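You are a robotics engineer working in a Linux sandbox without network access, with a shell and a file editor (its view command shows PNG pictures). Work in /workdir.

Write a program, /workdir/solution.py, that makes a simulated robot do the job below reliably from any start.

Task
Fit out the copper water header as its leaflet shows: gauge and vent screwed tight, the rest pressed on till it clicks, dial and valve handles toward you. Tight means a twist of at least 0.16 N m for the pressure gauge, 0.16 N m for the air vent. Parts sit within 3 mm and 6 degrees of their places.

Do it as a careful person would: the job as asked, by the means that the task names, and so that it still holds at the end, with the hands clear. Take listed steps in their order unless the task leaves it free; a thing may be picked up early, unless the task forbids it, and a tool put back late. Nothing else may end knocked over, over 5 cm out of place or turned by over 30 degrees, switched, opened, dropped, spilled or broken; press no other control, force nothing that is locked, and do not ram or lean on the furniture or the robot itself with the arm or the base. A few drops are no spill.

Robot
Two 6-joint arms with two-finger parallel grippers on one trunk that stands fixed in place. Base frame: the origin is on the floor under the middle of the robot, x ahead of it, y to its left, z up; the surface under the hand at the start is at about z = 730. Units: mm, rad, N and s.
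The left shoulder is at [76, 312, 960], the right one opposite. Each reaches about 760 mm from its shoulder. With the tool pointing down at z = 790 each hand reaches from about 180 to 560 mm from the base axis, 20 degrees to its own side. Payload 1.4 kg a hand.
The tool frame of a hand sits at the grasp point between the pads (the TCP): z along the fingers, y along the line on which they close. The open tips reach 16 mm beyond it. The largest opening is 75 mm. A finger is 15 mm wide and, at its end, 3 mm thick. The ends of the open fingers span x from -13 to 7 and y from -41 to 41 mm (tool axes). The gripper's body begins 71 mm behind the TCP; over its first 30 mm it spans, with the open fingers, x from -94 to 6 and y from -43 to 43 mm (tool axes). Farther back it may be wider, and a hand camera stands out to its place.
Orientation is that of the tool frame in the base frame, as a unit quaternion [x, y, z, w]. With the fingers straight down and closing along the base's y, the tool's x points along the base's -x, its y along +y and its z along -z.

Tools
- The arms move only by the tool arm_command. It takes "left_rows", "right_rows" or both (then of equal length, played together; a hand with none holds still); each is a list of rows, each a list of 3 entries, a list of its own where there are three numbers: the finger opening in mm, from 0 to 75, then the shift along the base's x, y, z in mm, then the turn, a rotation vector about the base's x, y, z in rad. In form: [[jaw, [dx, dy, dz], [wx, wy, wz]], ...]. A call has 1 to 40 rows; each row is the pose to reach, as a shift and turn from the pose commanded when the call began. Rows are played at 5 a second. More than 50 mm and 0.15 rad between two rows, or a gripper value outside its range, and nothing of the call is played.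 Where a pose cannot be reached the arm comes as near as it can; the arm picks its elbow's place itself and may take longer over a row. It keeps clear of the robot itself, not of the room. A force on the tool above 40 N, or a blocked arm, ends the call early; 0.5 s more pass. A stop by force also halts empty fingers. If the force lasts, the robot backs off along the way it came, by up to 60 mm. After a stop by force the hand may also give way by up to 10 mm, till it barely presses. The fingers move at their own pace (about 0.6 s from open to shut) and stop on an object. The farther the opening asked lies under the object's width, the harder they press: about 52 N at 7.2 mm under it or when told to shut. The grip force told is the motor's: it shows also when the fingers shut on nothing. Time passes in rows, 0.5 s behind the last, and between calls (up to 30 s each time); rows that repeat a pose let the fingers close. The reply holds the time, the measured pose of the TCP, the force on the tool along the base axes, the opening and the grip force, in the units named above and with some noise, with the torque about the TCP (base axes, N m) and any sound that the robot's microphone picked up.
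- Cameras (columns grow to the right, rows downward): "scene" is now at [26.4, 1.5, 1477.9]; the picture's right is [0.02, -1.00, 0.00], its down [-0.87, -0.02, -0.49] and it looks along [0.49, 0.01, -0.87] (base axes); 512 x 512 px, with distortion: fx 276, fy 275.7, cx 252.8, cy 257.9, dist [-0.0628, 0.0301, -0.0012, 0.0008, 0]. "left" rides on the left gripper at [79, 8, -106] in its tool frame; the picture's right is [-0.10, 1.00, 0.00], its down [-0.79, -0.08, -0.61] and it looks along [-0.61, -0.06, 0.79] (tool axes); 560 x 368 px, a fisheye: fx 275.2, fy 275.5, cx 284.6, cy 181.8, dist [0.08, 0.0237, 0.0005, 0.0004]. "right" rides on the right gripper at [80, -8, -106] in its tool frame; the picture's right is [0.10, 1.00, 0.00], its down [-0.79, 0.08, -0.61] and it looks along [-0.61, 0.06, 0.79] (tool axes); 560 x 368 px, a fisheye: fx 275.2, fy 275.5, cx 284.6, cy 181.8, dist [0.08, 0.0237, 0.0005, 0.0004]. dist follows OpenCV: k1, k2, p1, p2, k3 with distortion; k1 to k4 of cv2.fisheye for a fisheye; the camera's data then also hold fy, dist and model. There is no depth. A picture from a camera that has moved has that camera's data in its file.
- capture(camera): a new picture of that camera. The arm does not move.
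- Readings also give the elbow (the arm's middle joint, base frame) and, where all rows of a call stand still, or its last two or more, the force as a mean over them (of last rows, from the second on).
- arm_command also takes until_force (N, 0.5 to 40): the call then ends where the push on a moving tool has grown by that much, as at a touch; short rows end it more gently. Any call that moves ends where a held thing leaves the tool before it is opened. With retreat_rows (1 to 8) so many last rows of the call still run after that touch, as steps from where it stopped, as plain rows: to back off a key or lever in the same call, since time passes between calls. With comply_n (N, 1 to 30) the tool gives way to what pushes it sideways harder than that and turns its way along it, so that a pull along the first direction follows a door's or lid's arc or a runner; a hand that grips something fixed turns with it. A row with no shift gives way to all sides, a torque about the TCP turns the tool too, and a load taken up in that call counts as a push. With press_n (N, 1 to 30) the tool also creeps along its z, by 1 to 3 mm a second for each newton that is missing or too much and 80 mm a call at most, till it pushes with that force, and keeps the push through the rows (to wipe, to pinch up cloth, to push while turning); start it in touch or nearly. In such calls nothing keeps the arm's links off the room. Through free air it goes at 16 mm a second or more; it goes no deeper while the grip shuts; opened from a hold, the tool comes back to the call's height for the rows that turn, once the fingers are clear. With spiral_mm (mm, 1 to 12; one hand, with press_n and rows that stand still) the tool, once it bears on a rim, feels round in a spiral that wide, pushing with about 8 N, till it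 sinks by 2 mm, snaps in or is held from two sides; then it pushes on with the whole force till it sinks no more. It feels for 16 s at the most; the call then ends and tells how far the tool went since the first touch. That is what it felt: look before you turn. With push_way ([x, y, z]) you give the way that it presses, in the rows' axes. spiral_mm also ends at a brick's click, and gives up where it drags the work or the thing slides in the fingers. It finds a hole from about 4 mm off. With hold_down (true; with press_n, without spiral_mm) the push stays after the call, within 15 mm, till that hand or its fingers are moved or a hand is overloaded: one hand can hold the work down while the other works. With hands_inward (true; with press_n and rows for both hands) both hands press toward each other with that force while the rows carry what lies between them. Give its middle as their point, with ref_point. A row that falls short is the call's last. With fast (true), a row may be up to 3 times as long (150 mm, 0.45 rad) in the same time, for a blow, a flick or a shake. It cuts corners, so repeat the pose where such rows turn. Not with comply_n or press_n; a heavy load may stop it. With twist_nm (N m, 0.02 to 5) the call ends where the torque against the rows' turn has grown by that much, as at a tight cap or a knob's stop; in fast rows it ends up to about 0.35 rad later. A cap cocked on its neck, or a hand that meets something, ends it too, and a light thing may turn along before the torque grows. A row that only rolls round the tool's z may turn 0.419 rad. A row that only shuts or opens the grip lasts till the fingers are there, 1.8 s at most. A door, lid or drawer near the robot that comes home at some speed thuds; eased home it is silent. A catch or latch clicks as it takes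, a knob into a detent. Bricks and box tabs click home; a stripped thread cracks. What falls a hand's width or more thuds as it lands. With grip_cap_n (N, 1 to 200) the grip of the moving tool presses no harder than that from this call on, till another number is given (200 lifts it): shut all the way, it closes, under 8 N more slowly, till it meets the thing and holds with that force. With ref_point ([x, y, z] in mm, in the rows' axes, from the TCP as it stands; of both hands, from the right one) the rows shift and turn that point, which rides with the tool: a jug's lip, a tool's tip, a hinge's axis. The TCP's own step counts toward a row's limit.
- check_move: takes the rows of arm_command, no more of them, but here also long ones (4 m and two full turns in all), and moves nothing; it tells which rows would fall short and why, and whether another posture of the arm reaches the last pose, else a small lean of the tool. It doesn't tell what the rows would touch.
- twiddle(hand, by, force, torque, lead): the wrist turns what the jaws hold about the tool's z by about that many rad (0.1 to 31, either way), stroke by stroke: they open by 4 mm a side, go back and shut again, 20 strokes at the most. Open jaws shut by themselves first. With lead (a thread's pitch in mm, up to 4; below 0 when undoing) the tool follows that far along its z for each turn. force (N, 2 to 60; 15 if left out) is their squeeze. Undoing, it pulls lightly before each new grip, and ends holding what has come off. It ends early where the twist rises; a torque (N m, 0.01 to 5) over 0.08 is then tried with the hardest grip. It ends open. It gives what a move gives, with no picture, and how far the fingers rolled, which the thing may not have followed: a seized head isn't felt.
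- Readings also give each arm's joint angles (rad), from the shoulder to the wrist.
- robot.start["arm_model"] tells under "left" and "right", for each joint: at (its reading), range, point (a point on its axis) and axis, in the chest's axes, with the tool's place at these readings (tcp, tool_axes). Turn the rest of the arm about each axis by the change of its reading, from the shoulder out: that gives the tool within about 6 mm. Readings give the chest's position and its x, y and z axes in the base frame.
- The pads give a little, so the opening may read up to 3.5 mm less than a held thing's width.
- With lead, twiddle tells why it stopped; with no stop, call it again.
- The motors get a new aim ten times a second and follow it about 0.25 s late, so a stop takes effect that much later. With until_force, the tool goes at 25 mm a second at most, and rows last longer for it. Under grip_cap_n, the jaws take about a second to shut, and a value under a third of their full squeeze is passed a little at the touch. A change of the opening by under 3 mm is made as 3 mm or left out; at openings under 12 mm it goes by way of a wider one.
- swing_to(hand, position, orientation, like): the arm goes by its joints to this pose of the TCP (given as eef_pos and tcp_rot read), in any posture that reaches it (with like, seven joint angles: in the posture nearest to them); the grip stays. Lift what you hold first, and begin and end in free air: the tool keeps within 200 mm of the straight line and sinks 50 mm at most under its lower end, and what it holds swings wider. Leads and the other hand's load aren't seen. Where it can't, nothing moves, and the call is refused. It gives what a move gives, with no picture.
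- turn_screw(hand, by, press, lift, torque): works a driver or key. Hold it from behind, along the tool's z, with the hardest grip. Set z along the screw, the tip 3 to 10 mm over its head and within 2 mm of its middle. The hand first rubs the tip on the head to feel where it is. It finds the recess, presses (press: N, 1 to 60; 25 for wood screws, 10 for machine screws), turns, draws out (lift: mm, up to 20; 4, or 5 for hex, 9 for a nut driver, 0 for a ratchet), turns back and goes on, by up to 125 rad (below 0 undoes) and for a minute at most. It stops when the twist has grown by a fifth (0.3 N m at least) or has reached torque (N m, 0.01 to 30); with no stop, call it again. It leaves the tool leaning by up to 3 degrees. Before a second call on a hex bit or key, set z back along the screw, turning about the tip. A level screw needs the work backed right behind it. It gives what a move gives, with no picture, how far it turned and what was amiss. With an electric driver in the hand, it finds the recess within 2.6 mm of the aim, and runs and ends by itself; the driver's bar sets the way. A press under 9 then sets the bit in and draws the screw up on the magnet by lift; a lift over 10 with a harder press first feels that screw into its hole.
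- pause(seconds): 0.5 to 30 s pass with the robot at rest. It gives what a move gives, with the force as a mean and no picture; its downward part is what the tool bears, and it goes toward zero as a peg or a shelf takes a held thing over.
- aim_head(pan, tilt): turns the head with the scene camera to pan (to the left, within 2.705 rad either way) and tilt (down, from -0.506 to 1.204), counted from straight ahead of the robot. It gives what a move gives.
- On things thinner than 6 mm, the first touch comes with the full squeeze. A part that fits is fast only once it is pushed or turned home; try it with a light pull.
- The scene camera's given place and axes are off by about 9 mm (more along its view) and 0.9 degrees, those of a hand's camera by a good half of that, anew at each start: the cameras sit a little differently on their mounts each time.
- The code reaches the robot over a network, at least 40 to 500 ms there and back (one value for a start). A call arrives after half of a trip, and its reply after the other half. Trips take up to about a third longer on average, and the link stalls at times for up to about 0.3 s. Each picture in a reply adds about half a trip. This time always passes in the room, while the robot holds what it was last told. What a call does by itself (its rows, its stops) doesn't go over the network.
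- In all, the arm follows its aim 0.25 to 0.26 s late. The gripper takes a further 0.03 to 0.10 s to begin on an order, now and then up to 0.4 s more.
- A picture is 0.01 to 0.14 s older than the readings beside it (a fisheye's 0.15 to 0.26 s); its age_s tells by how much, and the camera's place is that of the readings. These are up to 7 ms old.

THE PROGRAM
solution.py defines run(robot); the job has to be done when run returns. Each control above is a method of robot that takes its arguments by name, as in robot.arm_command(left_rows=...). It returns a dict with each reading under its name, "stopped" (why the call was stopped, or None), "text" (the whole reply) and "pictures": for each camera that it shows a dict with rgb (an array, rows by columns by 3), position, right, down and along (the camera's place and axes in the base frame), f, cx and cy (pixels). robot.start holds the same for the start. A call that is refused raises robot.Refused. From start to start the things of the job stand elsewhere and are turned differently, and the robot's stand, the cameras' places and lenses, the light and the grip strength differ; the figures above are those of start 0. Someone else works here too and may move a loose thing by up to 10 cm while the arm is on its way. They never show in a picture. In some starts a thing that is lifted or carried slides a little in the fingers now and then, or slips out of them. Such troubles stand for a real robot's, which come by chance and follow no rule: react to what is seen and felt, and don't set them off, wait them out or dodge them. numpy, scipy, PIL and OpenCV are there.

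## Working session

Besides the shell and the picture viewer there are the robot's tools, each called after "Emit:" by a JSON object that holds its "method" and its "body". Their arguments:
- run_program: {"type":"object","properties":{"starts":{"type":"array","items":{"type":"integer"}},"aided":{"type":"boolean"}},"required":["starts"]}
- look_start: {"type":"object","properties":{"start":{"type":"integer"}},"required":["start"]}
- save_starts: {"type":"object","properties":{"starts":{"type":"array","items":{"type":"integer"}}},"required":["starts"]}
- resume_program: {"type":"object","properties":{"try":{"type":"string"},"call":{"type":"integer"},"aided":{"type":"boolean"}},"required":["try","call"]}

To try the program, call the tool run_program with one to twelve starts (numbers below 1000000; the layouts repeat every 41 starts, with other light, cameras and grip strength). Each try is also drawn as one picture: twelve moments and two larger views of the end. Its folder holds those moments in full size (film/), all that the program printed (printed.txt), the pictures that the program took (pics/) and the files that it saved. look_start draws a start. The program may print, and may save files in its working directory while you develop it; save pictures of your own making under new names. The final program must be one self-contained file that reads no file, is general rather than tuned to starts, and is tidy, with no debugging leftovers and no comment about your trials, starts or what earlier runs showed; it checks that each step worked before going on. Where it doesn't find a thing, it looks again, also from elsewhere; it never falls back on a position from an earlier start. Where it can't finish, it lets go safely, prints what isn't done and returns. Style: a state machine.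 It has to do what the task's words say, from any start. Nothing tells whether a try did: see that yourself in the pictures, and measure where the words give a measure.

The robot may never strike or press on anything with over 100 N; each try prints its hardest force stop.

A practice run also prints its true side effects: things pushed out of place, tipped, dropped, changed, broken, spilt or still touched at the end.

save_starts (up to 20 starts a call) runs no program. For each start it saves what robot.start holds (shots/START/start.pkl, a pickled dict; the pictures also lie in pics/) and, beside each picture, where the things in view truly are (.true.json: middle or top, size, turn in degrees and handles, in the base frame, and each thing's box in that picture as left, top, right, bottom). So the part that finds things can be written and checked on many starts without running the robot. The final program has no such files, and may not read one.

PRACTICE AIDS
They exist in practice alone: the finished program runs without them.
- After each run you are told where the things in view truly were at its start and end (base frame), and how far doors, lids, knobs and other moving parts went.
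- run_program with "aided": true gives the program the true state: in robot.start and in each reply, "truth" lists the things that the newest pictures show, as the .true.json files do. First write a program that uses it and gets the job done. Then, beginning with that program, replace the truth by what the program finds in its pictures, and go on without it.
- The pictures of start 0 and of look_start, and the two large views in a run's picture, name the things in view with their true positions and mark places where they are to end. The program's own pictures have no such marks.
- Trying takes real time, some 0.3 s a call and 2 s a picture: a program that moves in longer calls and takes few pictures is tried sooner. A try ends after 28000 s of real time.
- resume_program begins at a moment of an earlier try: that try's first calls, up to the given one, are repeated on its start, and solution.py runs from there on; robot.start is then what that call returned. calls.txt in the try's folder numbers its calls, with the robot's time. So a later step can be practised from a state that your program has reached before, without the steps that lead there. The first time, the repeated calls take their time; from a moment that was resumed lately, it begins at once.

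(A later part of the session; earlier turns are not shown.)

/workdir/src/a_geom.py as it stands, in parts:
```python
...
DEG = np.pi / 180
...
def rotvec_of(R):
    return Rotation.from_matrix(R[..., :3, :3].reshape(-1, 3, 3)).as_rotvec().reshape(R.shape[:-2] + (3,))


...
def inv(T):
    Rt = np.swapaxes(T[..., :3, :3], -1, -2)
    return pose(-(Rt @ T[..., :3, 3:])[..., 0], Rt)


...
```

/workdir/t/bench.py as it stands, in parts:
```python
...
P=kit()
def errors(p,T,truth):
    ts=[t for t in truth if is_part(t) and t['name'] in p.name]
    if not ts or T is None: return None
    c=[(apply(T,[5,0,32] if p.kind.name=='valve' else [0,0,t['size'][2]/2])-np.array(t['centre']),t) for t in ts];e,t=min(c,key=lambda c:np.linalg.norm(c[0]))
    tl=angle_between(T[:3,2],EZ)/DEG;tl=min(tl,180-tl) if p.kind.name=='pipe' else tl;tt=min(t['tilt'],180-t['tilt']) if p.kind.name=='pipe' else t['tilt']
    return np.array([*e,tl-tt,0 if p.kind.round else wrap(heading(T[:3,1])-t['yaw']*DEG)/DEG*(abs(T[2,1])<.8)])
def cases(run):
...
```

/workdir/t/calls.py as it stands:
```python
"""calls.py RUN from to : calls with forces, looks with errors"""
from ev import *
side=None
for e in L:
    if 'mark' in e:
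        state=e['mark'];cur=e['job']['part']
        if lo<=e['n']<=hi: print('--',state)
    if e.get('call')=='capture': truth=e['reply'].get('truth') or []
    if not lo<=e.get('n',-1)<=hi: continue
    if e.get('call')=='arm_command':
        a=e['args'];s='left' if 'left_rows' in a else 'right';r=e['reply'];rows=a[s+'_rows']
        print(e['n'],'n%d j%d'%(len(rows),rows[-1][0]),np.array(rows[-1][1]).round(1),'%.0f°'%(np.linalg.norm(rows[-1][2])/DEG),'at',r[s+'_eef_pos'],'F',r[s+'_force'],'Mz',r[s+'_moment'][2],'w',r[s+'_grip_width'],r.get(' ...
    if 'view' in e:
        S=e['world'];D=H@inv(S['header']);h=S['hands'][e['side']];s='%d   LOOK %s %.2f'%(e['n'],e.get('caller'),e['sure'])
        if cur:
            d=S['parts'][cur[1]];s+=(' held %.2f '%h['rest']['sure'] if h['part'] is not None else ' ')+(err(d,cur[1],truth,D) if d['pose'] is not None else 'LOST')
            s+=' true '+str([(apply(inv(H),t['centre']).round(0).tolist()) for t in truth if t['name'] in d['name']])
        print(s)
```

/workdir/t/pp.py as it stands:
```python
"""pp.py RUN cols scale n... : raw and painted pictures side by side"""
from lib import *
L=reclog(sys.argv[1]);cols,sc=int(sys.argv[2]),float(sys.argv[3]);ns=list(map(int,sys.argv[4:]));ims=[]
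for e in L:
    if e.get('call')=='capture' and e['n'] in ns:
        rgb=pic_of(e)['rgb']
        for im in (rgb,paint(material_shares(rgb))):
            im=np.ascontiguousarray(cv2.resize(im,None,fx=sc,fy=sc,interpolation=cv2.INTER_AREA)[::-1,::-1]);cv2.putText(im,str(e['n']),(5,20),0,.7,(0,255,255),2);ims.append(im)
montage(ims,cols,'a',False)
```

```bash
cd /workdir && ./py t/calls.py 045_start154 700 790 | cut -c1-220
```

```text
700 n2 j0 [ 0.6  1.5 -1.3] 0° at [364.3, -132.8, 917.1] F [2.4, -2.5, 1.2] Mz -0.01 w 14.7  
701   LOOK watch_load 0.76 held 0.71 [-2.4   4.82  4.34] tilt 0.4/5.0 foot 124 true [[0.0, -32.0, 169.0]]
702 n2 j0 [ 2.8  1.3 -0.4] 0° at [367.1, -131.2, 917.5] F [2.5, -2.1, 0.9] Mz -0.03 w 14.7  
703   LOOK watch_load 0.75 held 0.70 [-3.06  4.12  4.71] tilt 0.2/5.0 foot 124 true [[4.0, -29.0, 169.0]]
704 n2 j0 [-0.   0.  -3.5] 0° at [367.6, -131.3, 915.5] F [1.1, -1.7, 1.3] Mz -0.05 w 14.7  
705 n2 j0 [-0.5  0.1 -3.5] 0° at [367.7, -131.1, 914.3] F [-0.9, 0.0, 8.1] Mz 0.02 w 14.7  
706 n2 j0 [1.1 0.3 4.6] 1° at [368.4, -130.8, 914.9] F [-2.9, 1.7, 1.1] Mz -0.01 w 14.7  
707 n3 j0 [0. 0. 5.] 0° at [368.3, -130.7, 918.5] F [0.2, 0.8, -0.3] Mz -0.02 w 14.7  
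708   LOOK watch_load 0.70 held 0.72 [-2.18  3.89  3.68] tilt 0.2/6.0 foot 126 true [[4.0, -29.0, 171.0]]
709 n2 j0 [-4.3  3.8 -1.6] 0° at [363.4, -125.8, 915.9] F [2.0, -2.5, 0.6] Mz -0.02 w 14.7  
710 n2 j0 [ 0.3 -1.2  0.8] 0° at [364.1, -127.8, 918.6] F [-1.0, 2.5, 0.5] Mz -0.04 w 14.7  
711 n2 j0 [-0.5  0.8 -2. ] 0° at [363.9, -127.3, 917.1] F [0.5, 0.0, 1.0] Mz 0.02 w 14.7  
712   LOOK watch_load 0.63 held 0.59 [-2.45  3.95  2.75] tilt 0.1/6.0 foot 125 true [[1.0, -25.0, 171.0]]
713 n2 j0 [ 0.   0.  -3.5] 0° at [363.7, -126.8, 913.7] F [0.2, -0.1, 3.5] Mz -0.03 w 14.7  
714 n2 j0 [ 0.1 -0.4 -3.5] 0° at [363.5, -126.5, 913.0] F [-1.4, 1.9, 7.6] Mz -0.05 w 14.7  
715 n2 j0 [-0.2  0.8  3.4] 0° at [363.6, -126.7, 913.7] F [0.3, -0.5, 2.9] Mz -0.02 w 14.7  
716 n3 j0 [0. 0. 5.] 0° at [363.4, -126.8, 916.6] F [0.2, 0.9, -1.2] Mz -0.03 w 14.7  
717   LOOK watch_load 0.70 held 0.66 [-3.    3.76  3.81] tilt 0.3/5.0 foot 124 true [[1.0, -24.0, 169.0]]
718 n3 j0 [ 3.7 -7.2  0.1] 0° at [367.6, -133.3, 917.8] F [-1.5, 1.9, -0.4] Mz 0.0 w 14.7  
719   LOOK watch_load 0.71 held 0.68 [-2.56  4.07  3.17] tilt 0.2/5.0 foot 125 true [[5.0, -31.0, 171.0]]
720 n2 j0 [ 0.   0.  -3.5] 0° at [367.2, -134.0, 915.5] F [0.8, 0.6, 3.1] Mz -0.02 w 14.7  
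721 n2 j0 [ 0.4  0.6 -3.5] 0° at [368.0, -133.2, 914.8] F [0.5, -1.2, 7.6] Mz 0.01 w 14.7  
722 n2 j0 [0.5 0.2 5.1] 0° at [367.7, -133.0, 916.3] F [-0.7, 2.2, 0.2] Mz 0.0 w 14.7  
723 n3 j0 [0. 0. 5.] 0° at [368.8, -133.2, 919.7] F [0.4, 1.6, -1.1] Mz -0.01 w 14.7  
724   LOOK watch_load 0.69 held 0.66 [-2.31  3.76  2.64] tilt 0.2/5.0 foot 127 true [[5.0, -31.0, 173.0]]
-- RECOVER
725 n2 j0 [ 1.1 -0.2 -1.6] 0° at [369.4, -133.3, 919.6] F [-1.2, 0.6, 0.8] Mz -0.02 w 14.7  
726 n5 j0 [ 0.1  0.1 20. ] 0° at [368.9, -133.3, 938.2] F [0.9, -0.1, -0.1] Mz -0.01 w 14.7  
727   LOOK recover 0.71 held 0.68 [-2.9   3.32  3.36] tilt 0.5/5.0 foot 145 true [[6.0, -31.0, 191.0]]
-- CARRY
728 n3 j0 [-3.2  2.5 -3.3] 2° at [366.3, -130.6, 934.8] F [1.9, -3.3, 0.2] Mz -0.04 w 14.7  
729   LOOK watch_load 0.84 held 0.80 [-2.37  3.15  3.72] tilt 0.2/4.0 foot 142 true [[4.0, -27.0, 187.0]]
-- SET_ON
730 n4 j0 [ -2.2  -0.4 -17.7] 0° at [362.9, -130.4, 916.4] F [1.2, -1.1, 0.2] Mz -0.01 w 14.7  
731 n2 j0 [ 1.4 -0.2  0.4] 0° at [365.2, -131.5, 918.5] F [-1.4, 2.8, -0.8] Mz 0.04 w 14.7  
732 n2 j0 [-0.8  1.1 -1.9] 1° at [364.3, -130.5, 916.9] F [-0.1, -1.0, 0.7] Mz 0.04 w 14.7  
733   LOOK watch_load 0.68 held 0.72 [-2.03  3.74  3.58] tilt 0.4/5.0 foot 125 true [[1.0, -28.0, 170.0]]
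734 n2 j0 [-0.   0.  -3.5] 0° at [364.4, -130.1, 915.2] F [1.9, -0.9, 6.3] Mz -0.02 w 14.7  
735 n2 j0 [-0.1 -0.3 -3.5] 0° at [364.5, -130.4, 913.9] F [-4.8, 5.5, 5.7] Mz 0.01 w 14.7  
736 n2 j0 [-0.2 -0.  -3.5] 0° at [364.4, -130.4, 913.4] F [-0.9, 2.2, 11.2] Mz -0.02 w 14.7  
737 n2 j0 [0.2 0.3 7.3] 0° at [364.1, -130.1, 915.1] F [-0.2, 1.1, 1.8] Mz -0.06 w 14.7  
738 n3 j0 [0. 0. 5.] 0° at [364.4, -130.0, 917.8] F [-0.5, 0.5, -1.1] Mz 0.0 w 14.7  
739   LOOK watch_load 0.65 held 0.65 [-2.25  3.76  3.15] tilt 0.8/4.0 foot 125 true [[1.0, -27.0, 171.0]]
740 n2 j0 [-0.4  0.7 -1.3] 1° at [363.2, -128.9, 915.2] F [1.8, -2.5, 0.5] Mz 0.01 w 14.7  
741   LOOK watch_load 0.71 held 0.75 [-2.56  3.97  3.43] tilt 0.6/5.0 foot 123 true [[0.0, -26.0, 168.0]]
742 n2 j0 [ 1.  -0.5  1.4] 1° at [364.7, -129.7, 916.7] F [1.3, -1.9, 0.5] Mz 0.03 w 14.7  
743   LOOK watch_load 0.72 held 0.65 [-2.53  4.63  3.3 ] tilt 0.1/5.0 foot 124 true [[1.0, -28.0, 170.0]]
744 n2 j0 [-0.   0.  -3.5] 0° at [364.7, -129.3, 914.7] F [-1.6, 0.8, 0.1] Mz 0.02 w 14.7  
745 n2 j0 [-0.1 -0.3 -3.5] 0° at [364.6, -129.4, 914.4] F [0.4, 1.9, 6.2] Mz -0.03 w 14.7  
746 n2 j0 [-0.1 -0.2 -3.5] 0° at [364.1, -129.7, 913.3] F [-0.8, 2.1, 10.3] Mz -0.05 w 14.7  
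747 n2 j0 [0.2 0.2 7.2] 0° at [365.4, -130.2, 917.3] F [-2.8, 2.9, 0.0] Mz 0.02 w 14.7  
748 n3 j0 [0. 0. 5.] 0° at [365.9, -130.5, 920.6] F [-0.4, 2.2, -1.1] Mz 0.0 w 14.7  
749   LOOK watch_load 0.70 held 0.70 [-2.56  3.56  3.09] tilt 0.3/6.0 foot 129 true [[2.0, -28.0, 174.0]]
750 n2 j0 [ 1.6  1.3 -4. ] 0° at [367.0, -129.1, 917.6] F [-0.5, -0.4, 2.0] Mz 0.0 w 14.7  
751   LOOK watch_load 0.76 held 0.81 [-2.61  3.84  2.57] tilt 0.9/5.0 foot 126 true [[4.0, -27.0, 172.0]]
752 n2 j0 [-0.   0.  -3.5] 0° at [367.0, -128.4, 914.8] F [1.5, -0.1, 4.3] Mz 0.05 w 14.7  
753 n2 j0 [-0.1 -0.5 -3.5] 0° at [366.9, -128.2, 914.0] F [0.3, 0.5, 8.3] Mz 0.07 w 14.7  
754 n2 j0 [-0.5  1.5  4.4] 0° at [366.8, -128.3, 915.0] F [1.4, -2.6, 2.5] Mz 0.02 w 14.7  
755 n3 j0 [0. 0. 5.] 0° at [366.2, -127.4, 917.3] F [-0.3, 1.0, -0.2] Mz -0.01 w 14.7  
756   LOOK watch_load 0.74 held 0.72 [-2.57  3.51  2.88] tilt 0.9/5.0 foot 125 true [[3.0, -25.0, 171.0]]
757 n2 j0 [-2.4 -3.9 -0.6] 1° at [363.7, -131.2, 917.5] F [-2.1, 2.6, -0.5] Mz -0.03 w 14.7  
758   LOOK watch_load 0.71 held 0.76 [-2.52  3.73  3.25] tilt 0.4/5.0 foot 126 true [[2.0, -28.0, 171.0]]
759 n2 j0 [-1.6 -1.1 -1.1] 0° at [362.9, -132.7, 917.3] F [-2.3, 2.4, 0.1] Mz 0.01 w 14.7  
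760   LOOK watch_load 0.74 held 0.76 [-2.74  3.5   2.76] tilt 0.1/5.0 foot 125 true [[1.0, -29.0, 171.0]]
761 n2 j0 [-0.   0.  -3.5] 0° at [363.5, -132.0, 915.2] F [0.7, -1.0, 3.5] Mz -0.02 w 14.7  
762 n2 j0 [-0.5 -0.5 -3.5] 0° at [362.5, -132.3, 914.3] F [0.0, -0.1, 8.1] Mz -0.01 w 14.7  
763 n2 j0 [0.9 0.4 4.9] 0° at [362.8, -132.5, 915.5] F [-0.7, 3.2, 0.3] Mz 0.03 w 14.7  
764 n3 j0 [0. 0. 5.] 0° at [363.2, -132.6, 919.7] F [-0.5, 0.3, -1.3] Mz -0.03 w 14.7  
765   LOOK watch_load 0.73 held 0.78 [-2.88  3.53  2.92] tilt 0.4/4.0 foot 127 true [[1.0, -29.0, 173.0]]
766 n2 j0 [ 2.4 -0.3 -3. ] 0° at [364.2, -132.9, 917.3] F [0.3, -0.7, 1.7] Mz 0.0 w 14.7  
767 n2 j0 [ 1.5  0.2 -0.7] 0° at [366.0, -131.9, 915.9] F [-1.3, 1.3, -0.3] Mz 0.01 w 14.7  
768   LOOK watch_load 0.76 held 0.75 [-2.47  3.68  3.57] tilt 0.4/5.0 foot 124 true [[2.0, -30.0, 169.0]]
769 n2 j0 [1.  0.4 0.5] 0° at [366.7, -132.4, 917.7] F [-1.6, 2.6, -0.8] Mz 0.02 w 14.7  
770 n2 j0 [ 0.2  0.9 -1.3] 1° at [366.4, -131.4, 915.5] F [-0.5, 0.0, 0.5] Mz 0.01 w 14.7  
771   LOOK watch_load 0.72 held 0.72 [-2.34  4.01  3.22] tilt 0.4/4.0 foot 123 true [[2.0, -30.0, 169.0]]
772 n2 j0 [0.8 0.2 0.7] 0° at [368.0, -131.7, 917.1] F [-2.7, 1.3, -0.5] Mz 0.0 w 14.7  
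773 n2 j0 [-1.1  0.3 -0.9] 1° at [366.8, -131.7, 915.5] F [2.1, -2.0, 3.6] Mz 0.02 w 14.7  
774   LOOK watch_load 0.70 held 0.67 [-2.88  3.64  2.94] tilt 0.4/4.0 foot 123 true [[4.0, -29.0, 169.0]]
775 n2 j0 [-0.  -0.  -3.5] 0° at [366.5, -132.0, 914.7] F [1.2, 0.0, 6.7] Mz 0.01 w 14.7  
776 n2 j0 [ 0.2  0.3 -3.5] 0° at [366.9, -131.2, 913.6] F [-1.7, 2.6, 10.8] Mz 0.04 w 14.7  
777 n2 j0 [-0.3 -0.1  4.4] 1° at [366.3, -131.5, 914.5] F [0.2, 1.3, 5.0] Mz 0.0 w 14.7  
778 n3 j0 [0. 0. 5.] 0° at [366.3, -131.2, 916.0] F [1.1, -1.0, 0.5] Mz -0.02 w 14.7  
779   LOOK watch_load 0.75 held 0.79 [-2.92  3.4   3.58] tilt 0.7/5.0 foot 124 true [[4.0, -28.0, 169.0]]
780 n2 j0 [-3.5  3.3  0.6] 1° at [364.3, -128.0, 917.3] F [1.9, -3.1, 0.7] Mz 0.02 w 14.7  
781 n2 j0 [-1.5  0.2 -0.8] 0° at [362.7, -127.7, 917.0] F [0.6, -1.6, 0.9] Mz -0.02 w 14.7  
782   LOOK watch_load 0.74 held 0.70 [-2.44  4.06  3.5 ] tilt 0.2/4.0 foot 125 true [[0.0, -25.0, 170.0]]
783 n2 j0 [ 0.  -0.  -3.5] 0° at [363.0, -127.2, 914.8] F [0.0, 0.1, 1.1] Mz -0.03 w 14.7  
784 n2 j0 [-0.2 -0.4 -3.5] 0° at [362.3, -126.5, 910.3] F [-2.2, 2.3, -0.3] Mz -0.02 w 14.7  
785 n2 j0 [ 0.4 -0.8 -3.5] 0° at [362.8, -127.0, 908.0] F [-0.4, 1.2, 1.1] Mz 0.0 w 14.7  
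786 n2 j0 [-0.  -0.4 -3.5] 0° at [362.3, -127.3, 905.1] F [-0.4, 0.2, 2.9] Mz 0.0 w 14.7  
787 n2 j0 [ 0.4 -0.1 -3.5] 0° at [362.0, -127.5, 904.2] F [-0.7, 1.0, 8.4] Mz 0.01 w 14.7  
788 n2 j0 [-1.3  2.   5.2] 1° at [362.5, -126.8, 905.7] F [-3.2, 5.2, -1.1] Mz -0.02 w 14.7  
789 n5 j0 [ 0.1  0.1 13.1] 0° at [361.3, -127.3, 916.6] F [-0.8, 0.1, -1.3] Mz 0.03 w 14.7  
790   LOOK watch_load 0.75 held 0.73 [-2.63  4.32  3.3 ] tilt 1.1/4.0 foot 124 true [[-1.0, -24.0, 169.0]]
```

```bash
cd /workdir && cat t/bv.py; ./py t/pp.py 045_start154 2 1.3 703 729 && ./py t/ev.py 045_start154 660 703
```

```text
"""bv.py RUN cols zoom half n... : redone looks, cropped round the part: raw + painted with overlay"""
from bench import *
Workplace.find=lambda *a,**k:False
_lose=Part.lose;Part.lose=lambda p:None
cols,sc,half=int(sys.argv[2]),int(sys.argv[3]),int(sys.argv[4]);ns=list(map(int,sys.argv[5:]));ims=[]
for c in cases(sys.argv[1]):
    if c['n'] not in ns: continue
    W,hand,part,v=redo(c);rgb=W.robot.p['rgb'];scene=W.scene()+[part]*bool(hand.part);m=np.clip(v.pixels(part.centre).astype(int),half,v.lens.size-half)
    _,_,px,nr,lb=v.contour(scene,[part]);off,su=v.edges(px,nr,lb,2)
    print(c['n'],part.name,'agree',np.round(v.agreement(scene,part),2),'support',np.round(support(v,scene,part),2))
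    for im in (rgb,paint(v.shares)):
        im=cv2.resize(im,None,fx=sc,fy=sc,interpolation=cv2.INTER_CUBIC);q=np.rint((px+.5)*sc-.5).astype(int)
        for (x,y),s in zip(q,su): im[y:y+2,x:x+2]=(0,255,0) if s>.25 else (255,0,255)
        im=np.ascontiguousarray(im[(m[1]-half)*sc:(m[1]+half)*sc,(m[0]-half)*sc:(m[0]+half)*sc][::-1,::-1]);cv2.putText(im,str(c['n']),(5,20),0,.7,(0,255,255),2);ims.append(im)
montage(ims,cols,'a',False)
661 SET_ON watch_load l sure 0.77 white pipe held 0.73 [-2.88  3.71  4.34] tilt 0.4/6.0 foot 125
668 SET_ON watch_load l sure 0.65 white pipe held 0.70 [-2.42  3.86  4.09] tilt 0.9/7.0 foot 126
671 SET_ON watch_load l sure 0.73 white pipe held 0.68 [-2.14  3.56  3.93] tilt 0.9/6.0 foot 125
673 SET_ON watch_load l sure 0.74 white pipe held 0.77 [-2.2   3.5   4.27] tilt 0.2/5.0 foot 123
678 SET_ON watch_load l sure 0.71 white pipe held 0.81 [-1.79  3.39  4.03] tilt 0.7/4.0 foot 124
680 SET_ON watch_load l sure 0.68 white pipe held 0.71 [-3.27  3.38  4.18] tilt 1.0/5.0 foot 125
682 SET_ON watch_load l sure 0.68 white pipe held 0.61 [-2.49  4.14  3.69] tilt 0.2/6.0 foot 123
686 SET_ON watch_load l sure 0.69 white pipe held 0.72 [-3.06  4.47  3.66] tilt 0.2/6.0 foot 126
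689 SET_ON watch_load l sure 0.67 white pipe held 0.65 [-2.34  3.4   3.75] tilt 0.4/6.0 foot 123
691 SET_ON watch_load l sure 0.67 white pipe held 0.60 [-2.7   4.03  4.06] tilt 0.6/6.0 foot 123
693 SET_ON watch_load l sure 0.68 white pipe held 0.66 [-2.88  4.06  4.29] tilt 0.5/6.0 foot 123
698 SET_ON watch_load l sure 0.78 white pipe held 0.71 [-2.09  3.71  4.5 ] tilt 0.9/6.0 foot 126
701 SET_ON watch_load l sure 0.76 white pipe held 0.71 [-2.4   4.82  4.34] tilt 0.4/5.0 foot 124
703 SET_ON watch_load l sure 0.75 white pipe held 0.70 [-3.06  4.12  4.71] tilt 0.2/5.0 foot 124
```

```bash
cd /workdir && ./py t/ev.py 045_start154 620 661; ./py t/bv.py 045_start154 2 2 150 703 729; cat t/bench.py
```

```text
623 SET_ON watch_load l sure 0.75 orange pipe held 0.82 [-1.   2.7  1.1] tilt 1.1/1.0 foot 127
641 PRESS straighten l sure 0.70 orange pipe held 0.82 [-1.16  2.69  0.64] tilt 4.4/1.0 foot 102
644 PRESS let_go l sure 0.77 orange pipe [-0.24  1.49  0.22] tilt 0.2/1.0 foot 102
646 PICK follow l sure 0.65 white pipe [ 0.83  1.37 -1.15] tilt 0.7/0.0 foot 6
648 PICK follow l sure 0.55 white pipe [ 0.93  1.41 -1.17] tilt 0.4/0.0 foot 6
653 PICK pick l sure 0.74 white pipe held 0.84 [ 0.31  0.82 -1.28] tilt 0.8/0.0 foot 50
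655 CARRY watch_load l sure 0.78 white pipe held 0.76 [-0.81  1.42 -0.25] tilt 0.3/0.0 foot 147
659 SET_ON watch_load l sure 0.78 white pipe held 0.71 [-2.23  3.36  5.38] tilt 6.0/0.0 foot 127
661 SET_ON watch_load l sure 0.77 white pipe held 0.73 [-2.88  3.71  4.34] tilt 0.4/6.0 foot 125
703 white pipe agree [   0.82 1125.27] support [ 0.63 90.  ]
729 white pipe agree [   0.88 1020.41] support [  0.79 104.  ]
"""bench.py out.pkl step RUN... : looks redone offline, errors against the truth"""
from lib import *
P=kit()
def errors(p,T,truth):
    ts=[t for t in truth if is_part(t) and t['name'] in p.name]
    if not ts or T is None: return None
    c=[(apply(T,[5,0,32] if p.kind.name=='valve' else [0,0,t['size'][2]/2])-np.array(t['centre']),t) for t in ts];e,t=min(c,key=lambda c:np.linalg.norm(c[0]))
    tl=angle_between(T[:3,2],EZ)/DEG;tl=min(tl,180-tl) if p.kind.name=='pipe' else tl;tt=min(t['tilt'],180-t['tilt']) if p.kind.name=='pipe' else t['tilt']
    return np.array([*e,tl-tt,0 if p.kind.round else wrap(heading(T[:3,1])-t['yaw']*DEG)/DEG*(abs(T[2,1])<.8)])
def cases(run):
    st=int(rundir(run).split('start')[1]);L=reclog(run);H=header_from_truth(start_truth(st));taken=None
    for e in L:
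        if 'mark' in e:
            state=e['mark'];cur=e['job']['part']
            if state=='PICK': taken=None
        if e.get('call')=='capture': cap=e
        if 'view' in e and cap['before']['header'] is not None:
            h=cap['before']['hands'][e['side']]
            if h['part'] is not None and taken is None: taken=h['rest']['taken']
            yield dict(run=run,n=e['n'],state=state,cur=cur and cur[1],cap=cap,caller=e.get('caller'),side=e['side'],taken=taken,H=H,L=L,old=e)
def redo(c,fresh=True):
    W=world_of(c['L'],c['cap']['before']);W.robot.p=pic_of(c['cap']);hand=W.hands[c['side']]
    for h in W.hands.values(): h.arm.error[:]=h.arm.error
    for p in W.parts:
        if p.pose is not None: p.pose=rigid(p.pose)
    if hand.part:
        hand.taken=rigid(c['taken']);hand.grasp=hand.taken if fresh else rigid(hand.grasp)
    part=W.parts[c['cur']] if c['cur'] is not None else None
    v=W.look(hand,part if c['caller'] in('follow','let_go') else None,c['caller'] in('press','start_thread'));return W,hand,part,v
if __name__=='__main__':
    out=[];Workplace.find=lambda *a,**k:False
    for run in sys.argv[3:]:
        for c in list(cases(run))[::int(sys.argv[2])]:
            if c['state'] in('SURVEY','SEEK','INSPECT') or c['cur'] is None or not eval(os.environ.get('IF','1')): continue
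            W,hand,part,v=redo(c);D=c['H']@inv(W.header.pose);e=errors(part,None if part.pose is None else D@part.pose,c['cap']['reply'].get('truth') or [])
            r=dict(run=run,n=c['n'],kind=part.kind.name,name=part.name,caller=c['caller'],held=bool(hand.part),seated=part.seated,vsure=v.sure,lost=part.pose is None,e=e,T=part.pose,eye=v.eye)
            r['sure']=hand.sure if hand.part else 0 if part.pose is None else support(v,W.scene(),part)[0];r['wide']=bool(hand.part) and not np.allclose(hand.taken,rigid(c['taken']))
            out.append(r)
    pickle.dump(out,open(sys.argv[1],'wb'))
```

View /workdir/v/a.png

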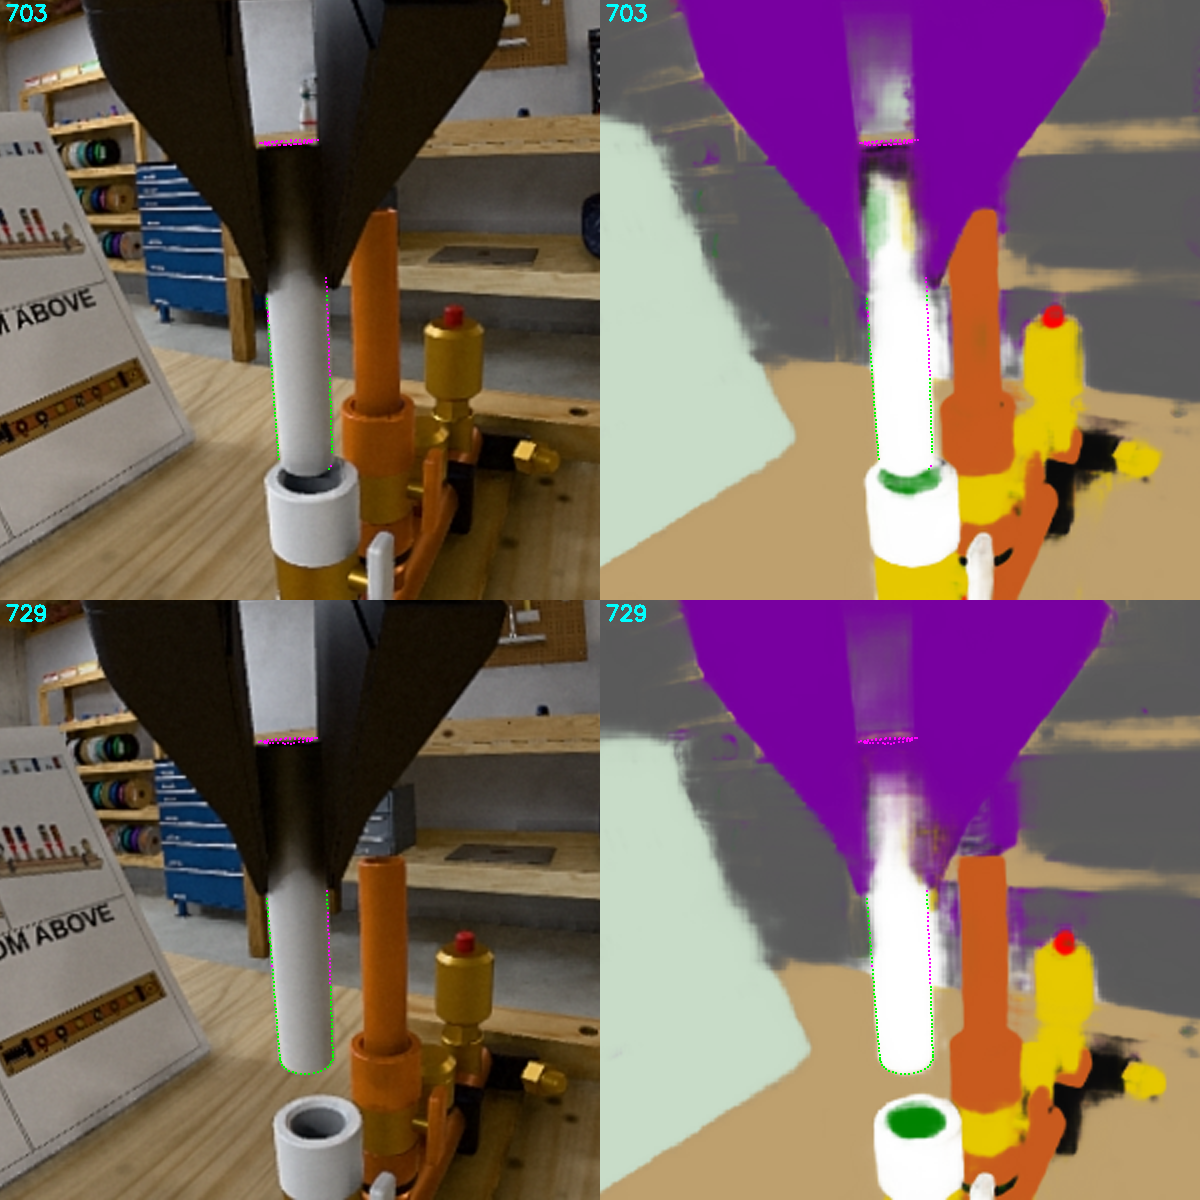

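```bash
cd /workdir && ./py t/bv.py 045_start154 2 2 150 655 659; cat mklab.py; cat lab2d.txt
```

```text
655 white pipe agree [   0.9  1031.15] support [  0.76 105.  ]
659 white pipe agree [   0.89 1002.07] support [ 0.71 90.  ]
"""label maps (c1,c2,frac) for the pictures of fitted runs -> data/NAME.npy (H,W,6 uint8)"""
from lib import *
import glob
SETS=[[i] for i in range(11)]+[[COPPER],[WHITE],[OTHER,WOOD],[OTHER,PAPER],list(range(11)),[OTHER,WOOD,PAPER],[OTHER,ROBOT],[OTHER,WOOD,PAPER,ROBOT],[OTHER,WOOD,PAPER,BRASS,RED,BLUE,WHITE,BLACK,BORE]]
OW,OP,ANY,BG,ODARK,NONKIT,NEIGH=range(13,20)
KIT=Shape([box((-124,-16),(388,422),(0,18),NEIGH),box((46,104),(382,413),(0,34),NEIGH),box((-170,150),(455,830),(0,66),NEIGH),Block([[x,y,z] for x,z in((190,0),(338,270),(400,0)) for y in(365,800)],OP)])
BENCH=Shape([box((-218,190),(-346,864),(-1,0),WOOD),box((-228,520),(-356,880),(-40,-1),OW)])
FOOT=Shape([Block([[x,y,z] for x,z in((-3,0),(145,269),(150,269),(200,0)) for y in(-213,213)],BG)])
PL=Shape([box((-110,160),(-445,445),(780,868),ODARK)])
def labels(rgb,v,scene,H,lf,arms=(),hand=False,parts=()):
    base=list(scene)+[Thing(BENCH,H),Thing(KIT,H),Thing(PL,np.eye(4))]
    inner=Thing(Shape([Block([[x+d,y,z] for x,z in((1,5),(142,261)) for y in(-207,207) for d in(0,1)],PAPER)]),lf@pose([-4,0,0]))
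    sc=base+[inner,Thing(FOOT,lf)]
    px,depth,m,idx=v.render(sc);m=m.astype(np.int16);hs=hsv_shares(rgb);hsv=cv2.cvtColor(cv2.GaussianBlur(rgb,(0,0),1),cv2.COLOR_RGB2HSV)
    bg=np.where(cv2.dilate(hs[...,WOOD],np.ones((5,5)))>.3,OW,OTHER);bg=np.where(hsv[...,2]<70,ODARK,bg)
    def fill(m,bg,wood): m=np.where(m<0,bg,m);return np.where((m==OP)&wood,BG,m)
    wood=hs[...,WOOD]>.2
    e=(cv2.dilate(m,np.ones((3,3)))!=cv2.erode(m,np.ones((3,3))))&(cv2.dilate(((m>=ROBOT)&(m<13)).astype(np.uint8),np.ones((3,3)))>0)
    out=np.zeros(m.shape+(3,),np.uint8);out[...,0]=out[...,1]=fill(m,bg,wood);out[...,2]=255
    k=np.arange(13);sub=np.stack([(k+.5)/13-.5,((k*5)%13+.5)/13-.5],1);P=px[e]
    ms=v.cast(sc,v.rays((P[:,None]+sub).reshape(-1,2)))[1].reshape(len(P),13);ms=fill(ms,bg[e][:,None],wood[e][:,None])
    cnt=(ms[...,None]==np.arange(20)).sum(1);o=np.argsort(-cnt,1)[:,:2];c=np.take_along_axis(cnt,o,1)
    out[e]=np.column_stack([o,255*c[:,0]/c.sum(1)])
    def put(mask,c): out[mask]=(c,c,255)
    for side,q in arms:
        F=links(side,q);B=[(F[-1],hand_balls(75))]*(not(hand==side))+[(F[i],b) for i,b in LINK_BALLS.items()]+[(F[0],np.array([[0,0,z,62.] for z in(-80,-30,20)])),(F[1],np.array([[0,0,65,50.]]))]
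        R=v.rays(px[::2,::2]);hit=np.zeros(R.shape[:2],bool)
        for T,b in B:
            for c,r in zip(apply(T,b[:,:3])-v.eye,b[:,3]+14):
                if c@c>r*r+900: hit|=(R@c>np.sqrt(c@c-r*r))&(depth[::2,::2]>np.linalg.norm(c)-r)
        hit=np.repeat(np.repeat(hit,2,0),2,1)&(m!=ROBOT);kit=(m>ROBOT)&(m<13);put(hit&kit,ANY);put(hit&~kit,NONKIT)
    if hand:
        band=np.zeros(m.shape,bool);band[262:,55:510]=1;fing=(m==ROBOT);dark=(hsv[...,2]<75)&((hsv[...,1]<110)|(hsv[...,2]<30))
        d=(dark&band|fing).astype(np.uint8);d[325:,200:370]=1;n,lab=cv2.connectedComponents(cv2.morphologyEx(d,cv2.MORPH_CLOSE,np.ones((5,5))));body=(lab==lab[350,280])&band
        own=cv2.dilate(np.isin(idx,[sc.index(t) for t in parts]).astype(np.uint8),np.ones((5,5)))>0
        near=(cv2.dilate(body.astype(np.uint8),np.ones((15,15)))>0)&band&~fing;put(near,ANY)
        core=np.zeros(m.shape,bool);core[262:,150:420]=1;put((cv2.erode(body.astype(np.uint8),np.ones((3,3)))>0)&core&~fing&~own,ROBOT)
    return out
PAL2=np.vstack([PAL,[[255,150,90],[0,255,255]],[[140,125,100],[140,150,140],[255,0,255],[120,170,120],[60,0,80],[0,80,80],[0,160,160]]]).astype(np.uint8)
def show(d): return np.hstack([d[...,:3],PAL2[d[...,3]]])
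if __name__=='__main__':
  os.makedirs('data',exist_ok=True)
  for run in sys.argv[1:]:
    F=pickle.load(open(f'runs/{run}/fit.pkl','rb'));L=load(run);H=F['H'];scene=[Thing(HEADER,H),Thing(TIMBER,H)]+[Thing(shape_of(n),T) for n,T in zip(F['names'],F['poses'])];ims=[]
    for i,(p,C,err) in enumerate(zip(L['pics'],F['cams'],F['err'])):
        if err>.55: continue
        v=Cam(p,C);h=p['cam']
        if h!='scene': v.riders=[Thing(finger_shape(p['state'][h+'_grip_width']),inv(MS[h,F['st']]))]
        d=np.dstack([p['rgb'],labels(p['rgb'],v,scene,H,F['leaf'],[(s,qof(p['state'],s)) for s in SIGN],h!='scene' and h)]);np.save(f'data/{run}_{i}.npy',d)
        if i%8==1: ims.append(show(d)[100:468] if h=='scene' else show(d)[::-1,::-1])
    montage(ims[:4],1,'l',False)
```

View /workdir/v/a.png

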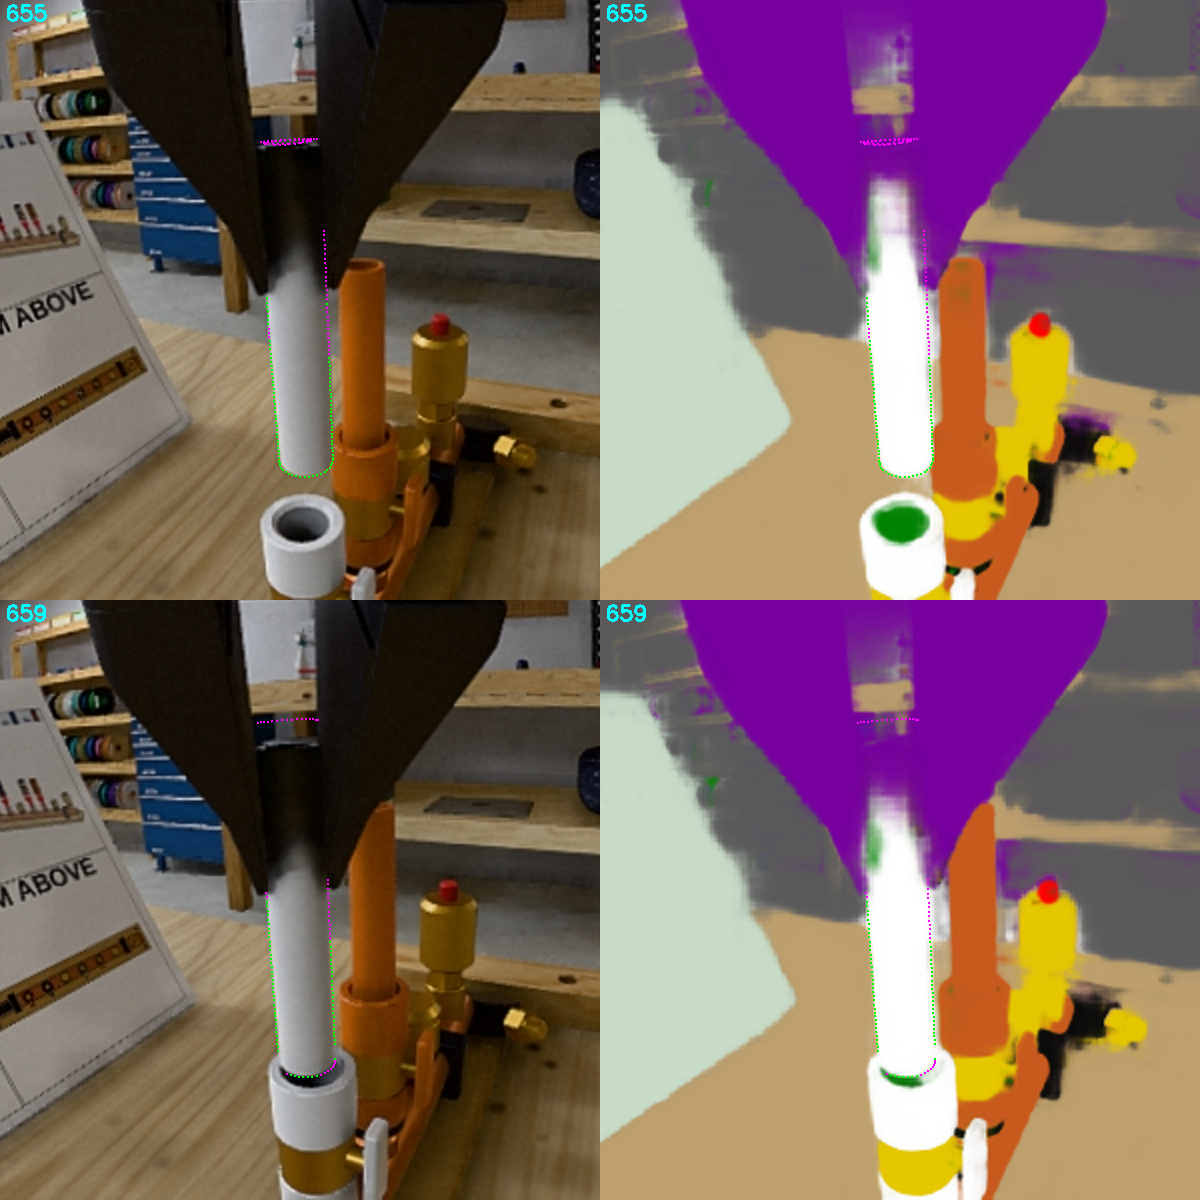

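```bash
cd /workdir && cat > t/sl.py <<'E'
"""sl.py RUN... : looks in which the wide in-hand search was accepted, or the held part is badly off"""
from bench import *
for run in sys.argv[1:]:
    prev=None
    for c in cases(run):
        e=c['old'];S=e['world'];h=S['hands'][c['side']];b=c['cap']['before']['hands'][c['side']]
        if h['part'] is None or b['part'] is None: prev=None;continue
        i=h['part'] if isinstance(h['part'],int) else c['cur'];p=P[i];D=c['H']@inv(S['header']);truth=c['cap']['reply'].get('truth') or []
        tool=S['parts'][i]['pose']@h['rest']['grasp']
        new=errors(p,D@S['parts'][i]['pose'],truth);old=errors(p,D@tool@inv(b['rest']['grasp']),truth)
        if new is None: continue
        moved=np.linalg.norm(rotvec_of(inv(h['rest']['grasp'])@b['rest']['grasp']))/DEG
        wide=moved>3 or np.linalg.norm(new[:3]-old[:3])>2.5
        bad=np.linalg.norm(new[:3])>4.5 or abs(new[3])>4
        if wide or (bad and not prev): print(run[9:],c['n'],c['caller'],p.name,'WIDE' if wide else 'bad','v%.2f h%.2f'%(e['sure'],h['rest']['sure']),'old',old.round(0),'new',new.round(0),'%.0f°'%moved)
        prev=bad
E
./py t/sl.py $(ls runs | grep ^045) 2>&1 | cut -c1-150
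```

```text
126 722 watch_load blue valve WIDE v0.82 h0.42 old [ 2.  0. -1.  0. -6.] new [ 2. -0. -1.  0. -1.] 5°
126 724 watch_load blue valve WIDE v0.90 h0.61 old [ 1. -0. -1. -1. -4.] new [ 3. -1. -4.  0. -0.] 4°
126 782 straighten blue valve WIDE v0.80 h0.68 old [ 5. -2. -3.  3. -0.] new [ 4. -2. -2. -1.  0.] 7°
126 958 watch_load red pipe WIDE v0.66 h0.83 old [ 2. -1. -2.  0.  0.] new [1. 1. 2. 5. 0.] 5°
126 962 watch_load red pipe bad v0.70 h0.88 old [ 1.  1.  1. -6.  0.] new [ 1.  1.  1. -5.  0.] 1°
129 56 pick pressure gauge bad v0.94 h0.34 old [-20. -12.  -3.  13. 119.] new [-20. -11.  -2.  13. 119.] 1°
129 79 pick pressure gauge bad v0.74 h0.37 old [  6. -16.   0.  -1. 148.] new [  6. -17.   2.  -2. 148.] 3°
129 413 watch_load orange valve WIDE v0.91 h0.79 old [ 0.  0.  0. -0.  1.] new [-1.  2.  0.  1.  2.] 4°
129 657 pick blue valve WIDE v0.79 h0.76 old [-0.  1. -0. -0. -4.] new [-0.  1.  0.  1. -0.] 4°
137 95 recover pressure gauge WIDE v0.88 h0.66 old [-1. -1. -2. -6. -6.] new [ 0. -0. -0. -4. -4.] 3°
137 122 pick pressure gauge bad v0.81 h0.68 old [2. 1. 4. 9. 8.] new [2. 2. 4. 9. 8.] 1°
137 146 pick pressure gauge bad v0.84 h0.74 old [  13.  -20.   -1.   -1. -123.] new [  13.  -20.   -1.   -0. -123.] 2°
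137 173 pick pressure gauge bad v0.72 h0.35 old [  -9.  -26.    0.   -1. -134.] new [  -9.  -26.   -1.   -1. -134.] 0°
137 1036 watch_load white pipe WIDE v0.83 h0.75 old [ 2. -1. -1. -1.  0.] new [-0.  2.  2.  4.  0.] 5°
137 1053 watch_load white pipe WIDE v0.80 h0.78 old [-1.  2.  1. -5.  0.] new [-1.  3. -1.  0.  0.] 6°
137 1055 watch_load white pipe bad v0.86 h0.61 old [ -1.   3.  -1. -11.   0.] new [ -1.   3.  -1. -11.   0.] 0°
138 1096 watch_load blue valve WIDE v0.92 h0.81 old [ 0. -1.  2. -2.  1.] new [5. 3. 1. 5. 1.] 9°
143 1409 pick inner stop cap bad v0.74 h0.72 old [-0. -1.  1.  5.  0.] new [-0. -1.  1.  4.  0.] 1°
143 1774 pick white pipe WIDE v0.94 h0.81 old [ 1.  0. -1. -1.  0.] new [-2.  0. -2. 13.  0.] 14°
143 1776 watch_load white pipe WIDE v0.80 h0.70 old [ -0.   1.  -4. -14.   0.] new [ 2. -3. -0. -5.  0.] 9°
143 1916 straighten white pipe WIDE v0.85 h0.57 old [-2.  1.  0. -1.  0.] new [-1.  0. -4.  6.  0.] 7°
146 36 pick pressure gauge bad v0.80 h0.54 old [ -4.  -2.   0.   1. -19.] new [ -4.  -2.  -1.   1. -19.] 1°
146 56 watch_load pressure gauge bad v0.73 h0.41 old [ -4.  -1.  -1. -16.   0.] new [ -4.  -2.  -1. -16.   1.] 1°
146 297 pick inner stop cap WIDE v0.59 h0.55 old [4. 0. 0. 0. 0.] new [ 0. -0.  1.  1.  0.] 3°
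146 335 pick inner stop cap WIDE v0.80 h0.94 old [-0.  4.  9.  6.  0.] new [0. 2. 3. 9. 0.] 3°
146 1448 watch_load red valve WIDE v0.86 h0.75 old [-1.  1. -0. -1.  0.] new [ 0.  9. -1. 10. -1.] 13°
148 33 pick pressure gauge WIDE v0.91 h0.79 old [  1.  -1. -11. -17.   5.] new [ 0. -0. -1.  0. -0.] 18°
148 453 pick orange valve WIDE v0.73 h0.68 old [ 1. -1.  1.  1. -0.] new [ 0. -2. -1. -3.  0.] 4°
148 456 watch_load orange valve WIDE v0.92 h0.96 old [-0.  2.  2. -3.  2.] new [-0.  3.  2. -3.  5.] 4°
148 839 watch_load white pipe WIDE v0.74 h0.80 old [ 1.  0. -0. -1.  0.] new [ 0. -6.  1. 19.  0.] 20°
148 1004 watch_load red pipe bad v0.21 h0.66 old [ 2. -4. -3.  0.  0.] new [ 2. -3. -3.  0.  0.] 0°
148 1039 watch_load red pipe bad v0.07 h0.57 old [ 2. -4. -3.  0.  0.] new [ 2. -4. -3.  0.  0.] 0°
148 1058 straighten red pipe WIDE v0.34 h0.62 old [ 1. -1. -2.  0.  0.] new [ 0.  0. -1.  6.  0.] 6°
149 57 pick pressure gauge WIDE v0.62 h0.41 old [  3.   0.  -3. -12.  -7.] new [  3.  -0.  -3. -11.  -6.] 4°
149 59 watch_load pressure gauge WIDE v0.92 h0.73 old [  1.   3.  -1. -13.  -5.] new [ 1.  2. -1. -4. -2.] 9°
149 63 watch_load pressure gauge bad v0.92 h0.76 old [  1.   1.  -1. -10.   0.] new [  1.   1.  -1. -10.   1.] 0°
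149 716 watch_load red valve WIDE v0.83 h0.90 old [ 0.  0.  1. -0.  2.] new [3. 3. 0. 4. 3.] 8°
154 373 watch_load orange valve WIDE v0.90 h0.88 old [-1.  1.  1. -2.  1.] new [-0.  4.  1.  3.  6.] 8°
154 377 watch_load orange valve bad v0.88 h0.90 old [-2.  4. -1. -7.  6.] new [-2.  4. -1. -7.  6.] 0°
154 500 watch_load blue valve WIDE v0.90 h0.85 old [-0.  0.  0. -2. -0.] new [-0.  8. -1. 10.  7.] 16°
154 619 watch_load orange pipe bad v0.78 h0.71 old [-1.  4. -1. -1.  0.] new [-2.  5. -2. -0.  0.] 1°
154 641 straighten orange pipe WIDE v0.70 h0.82 old [-1.  3.  1.  0.  0.] new [-1.  3.  1.  3.  0.] 6°
154 659 watch_load white pipe WIDE v0.78 h0.71 old [-1.  1.  0.  0.  0.] new [-2.  3.  5.  6.  0.] 6°
155 1276 pick red valve WIDE v0.81 h0.61 old [ 2. -3. -1.  1.  0.] new [ 1.  1. -0. -0.  0.] 7°
155 1297 watch_load red valve WIDE v0.90 h0.77 old [-0.  0.  2. -2.  0.] new [3. 4. 1. 4. 3.] 9°
155 1357 pick white valve bad v0.44 h0.01 old [-6. -2. -0.  0.  0.] new [-6. -2. -0.  0.  0.] 0°
155 1360 watch_load white valve WIDE v0.85 h0.56 old [-0.  2.  7.  1. -1.] new [-0.  1.  1.  1. -2.] 2°
155 1572 straighten red pipe WIDE v0.64 h0.77 old [ 1. -2. -1. -1.  0.] new [0. 0. 0. 5. 0.] 5°
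161 639 watch_load red valve WIDE v0.95 h0.85 old [-0. -0.  2. -1.  2.] new [ 2.  1.  2. -0.  3.] 4°
161 713 watch_load blue valve WIDE v0.78 h0.94 old [-0. -1. -0.  1.  3.] new [-1.  6. -0. 12.  7.] 15°
```

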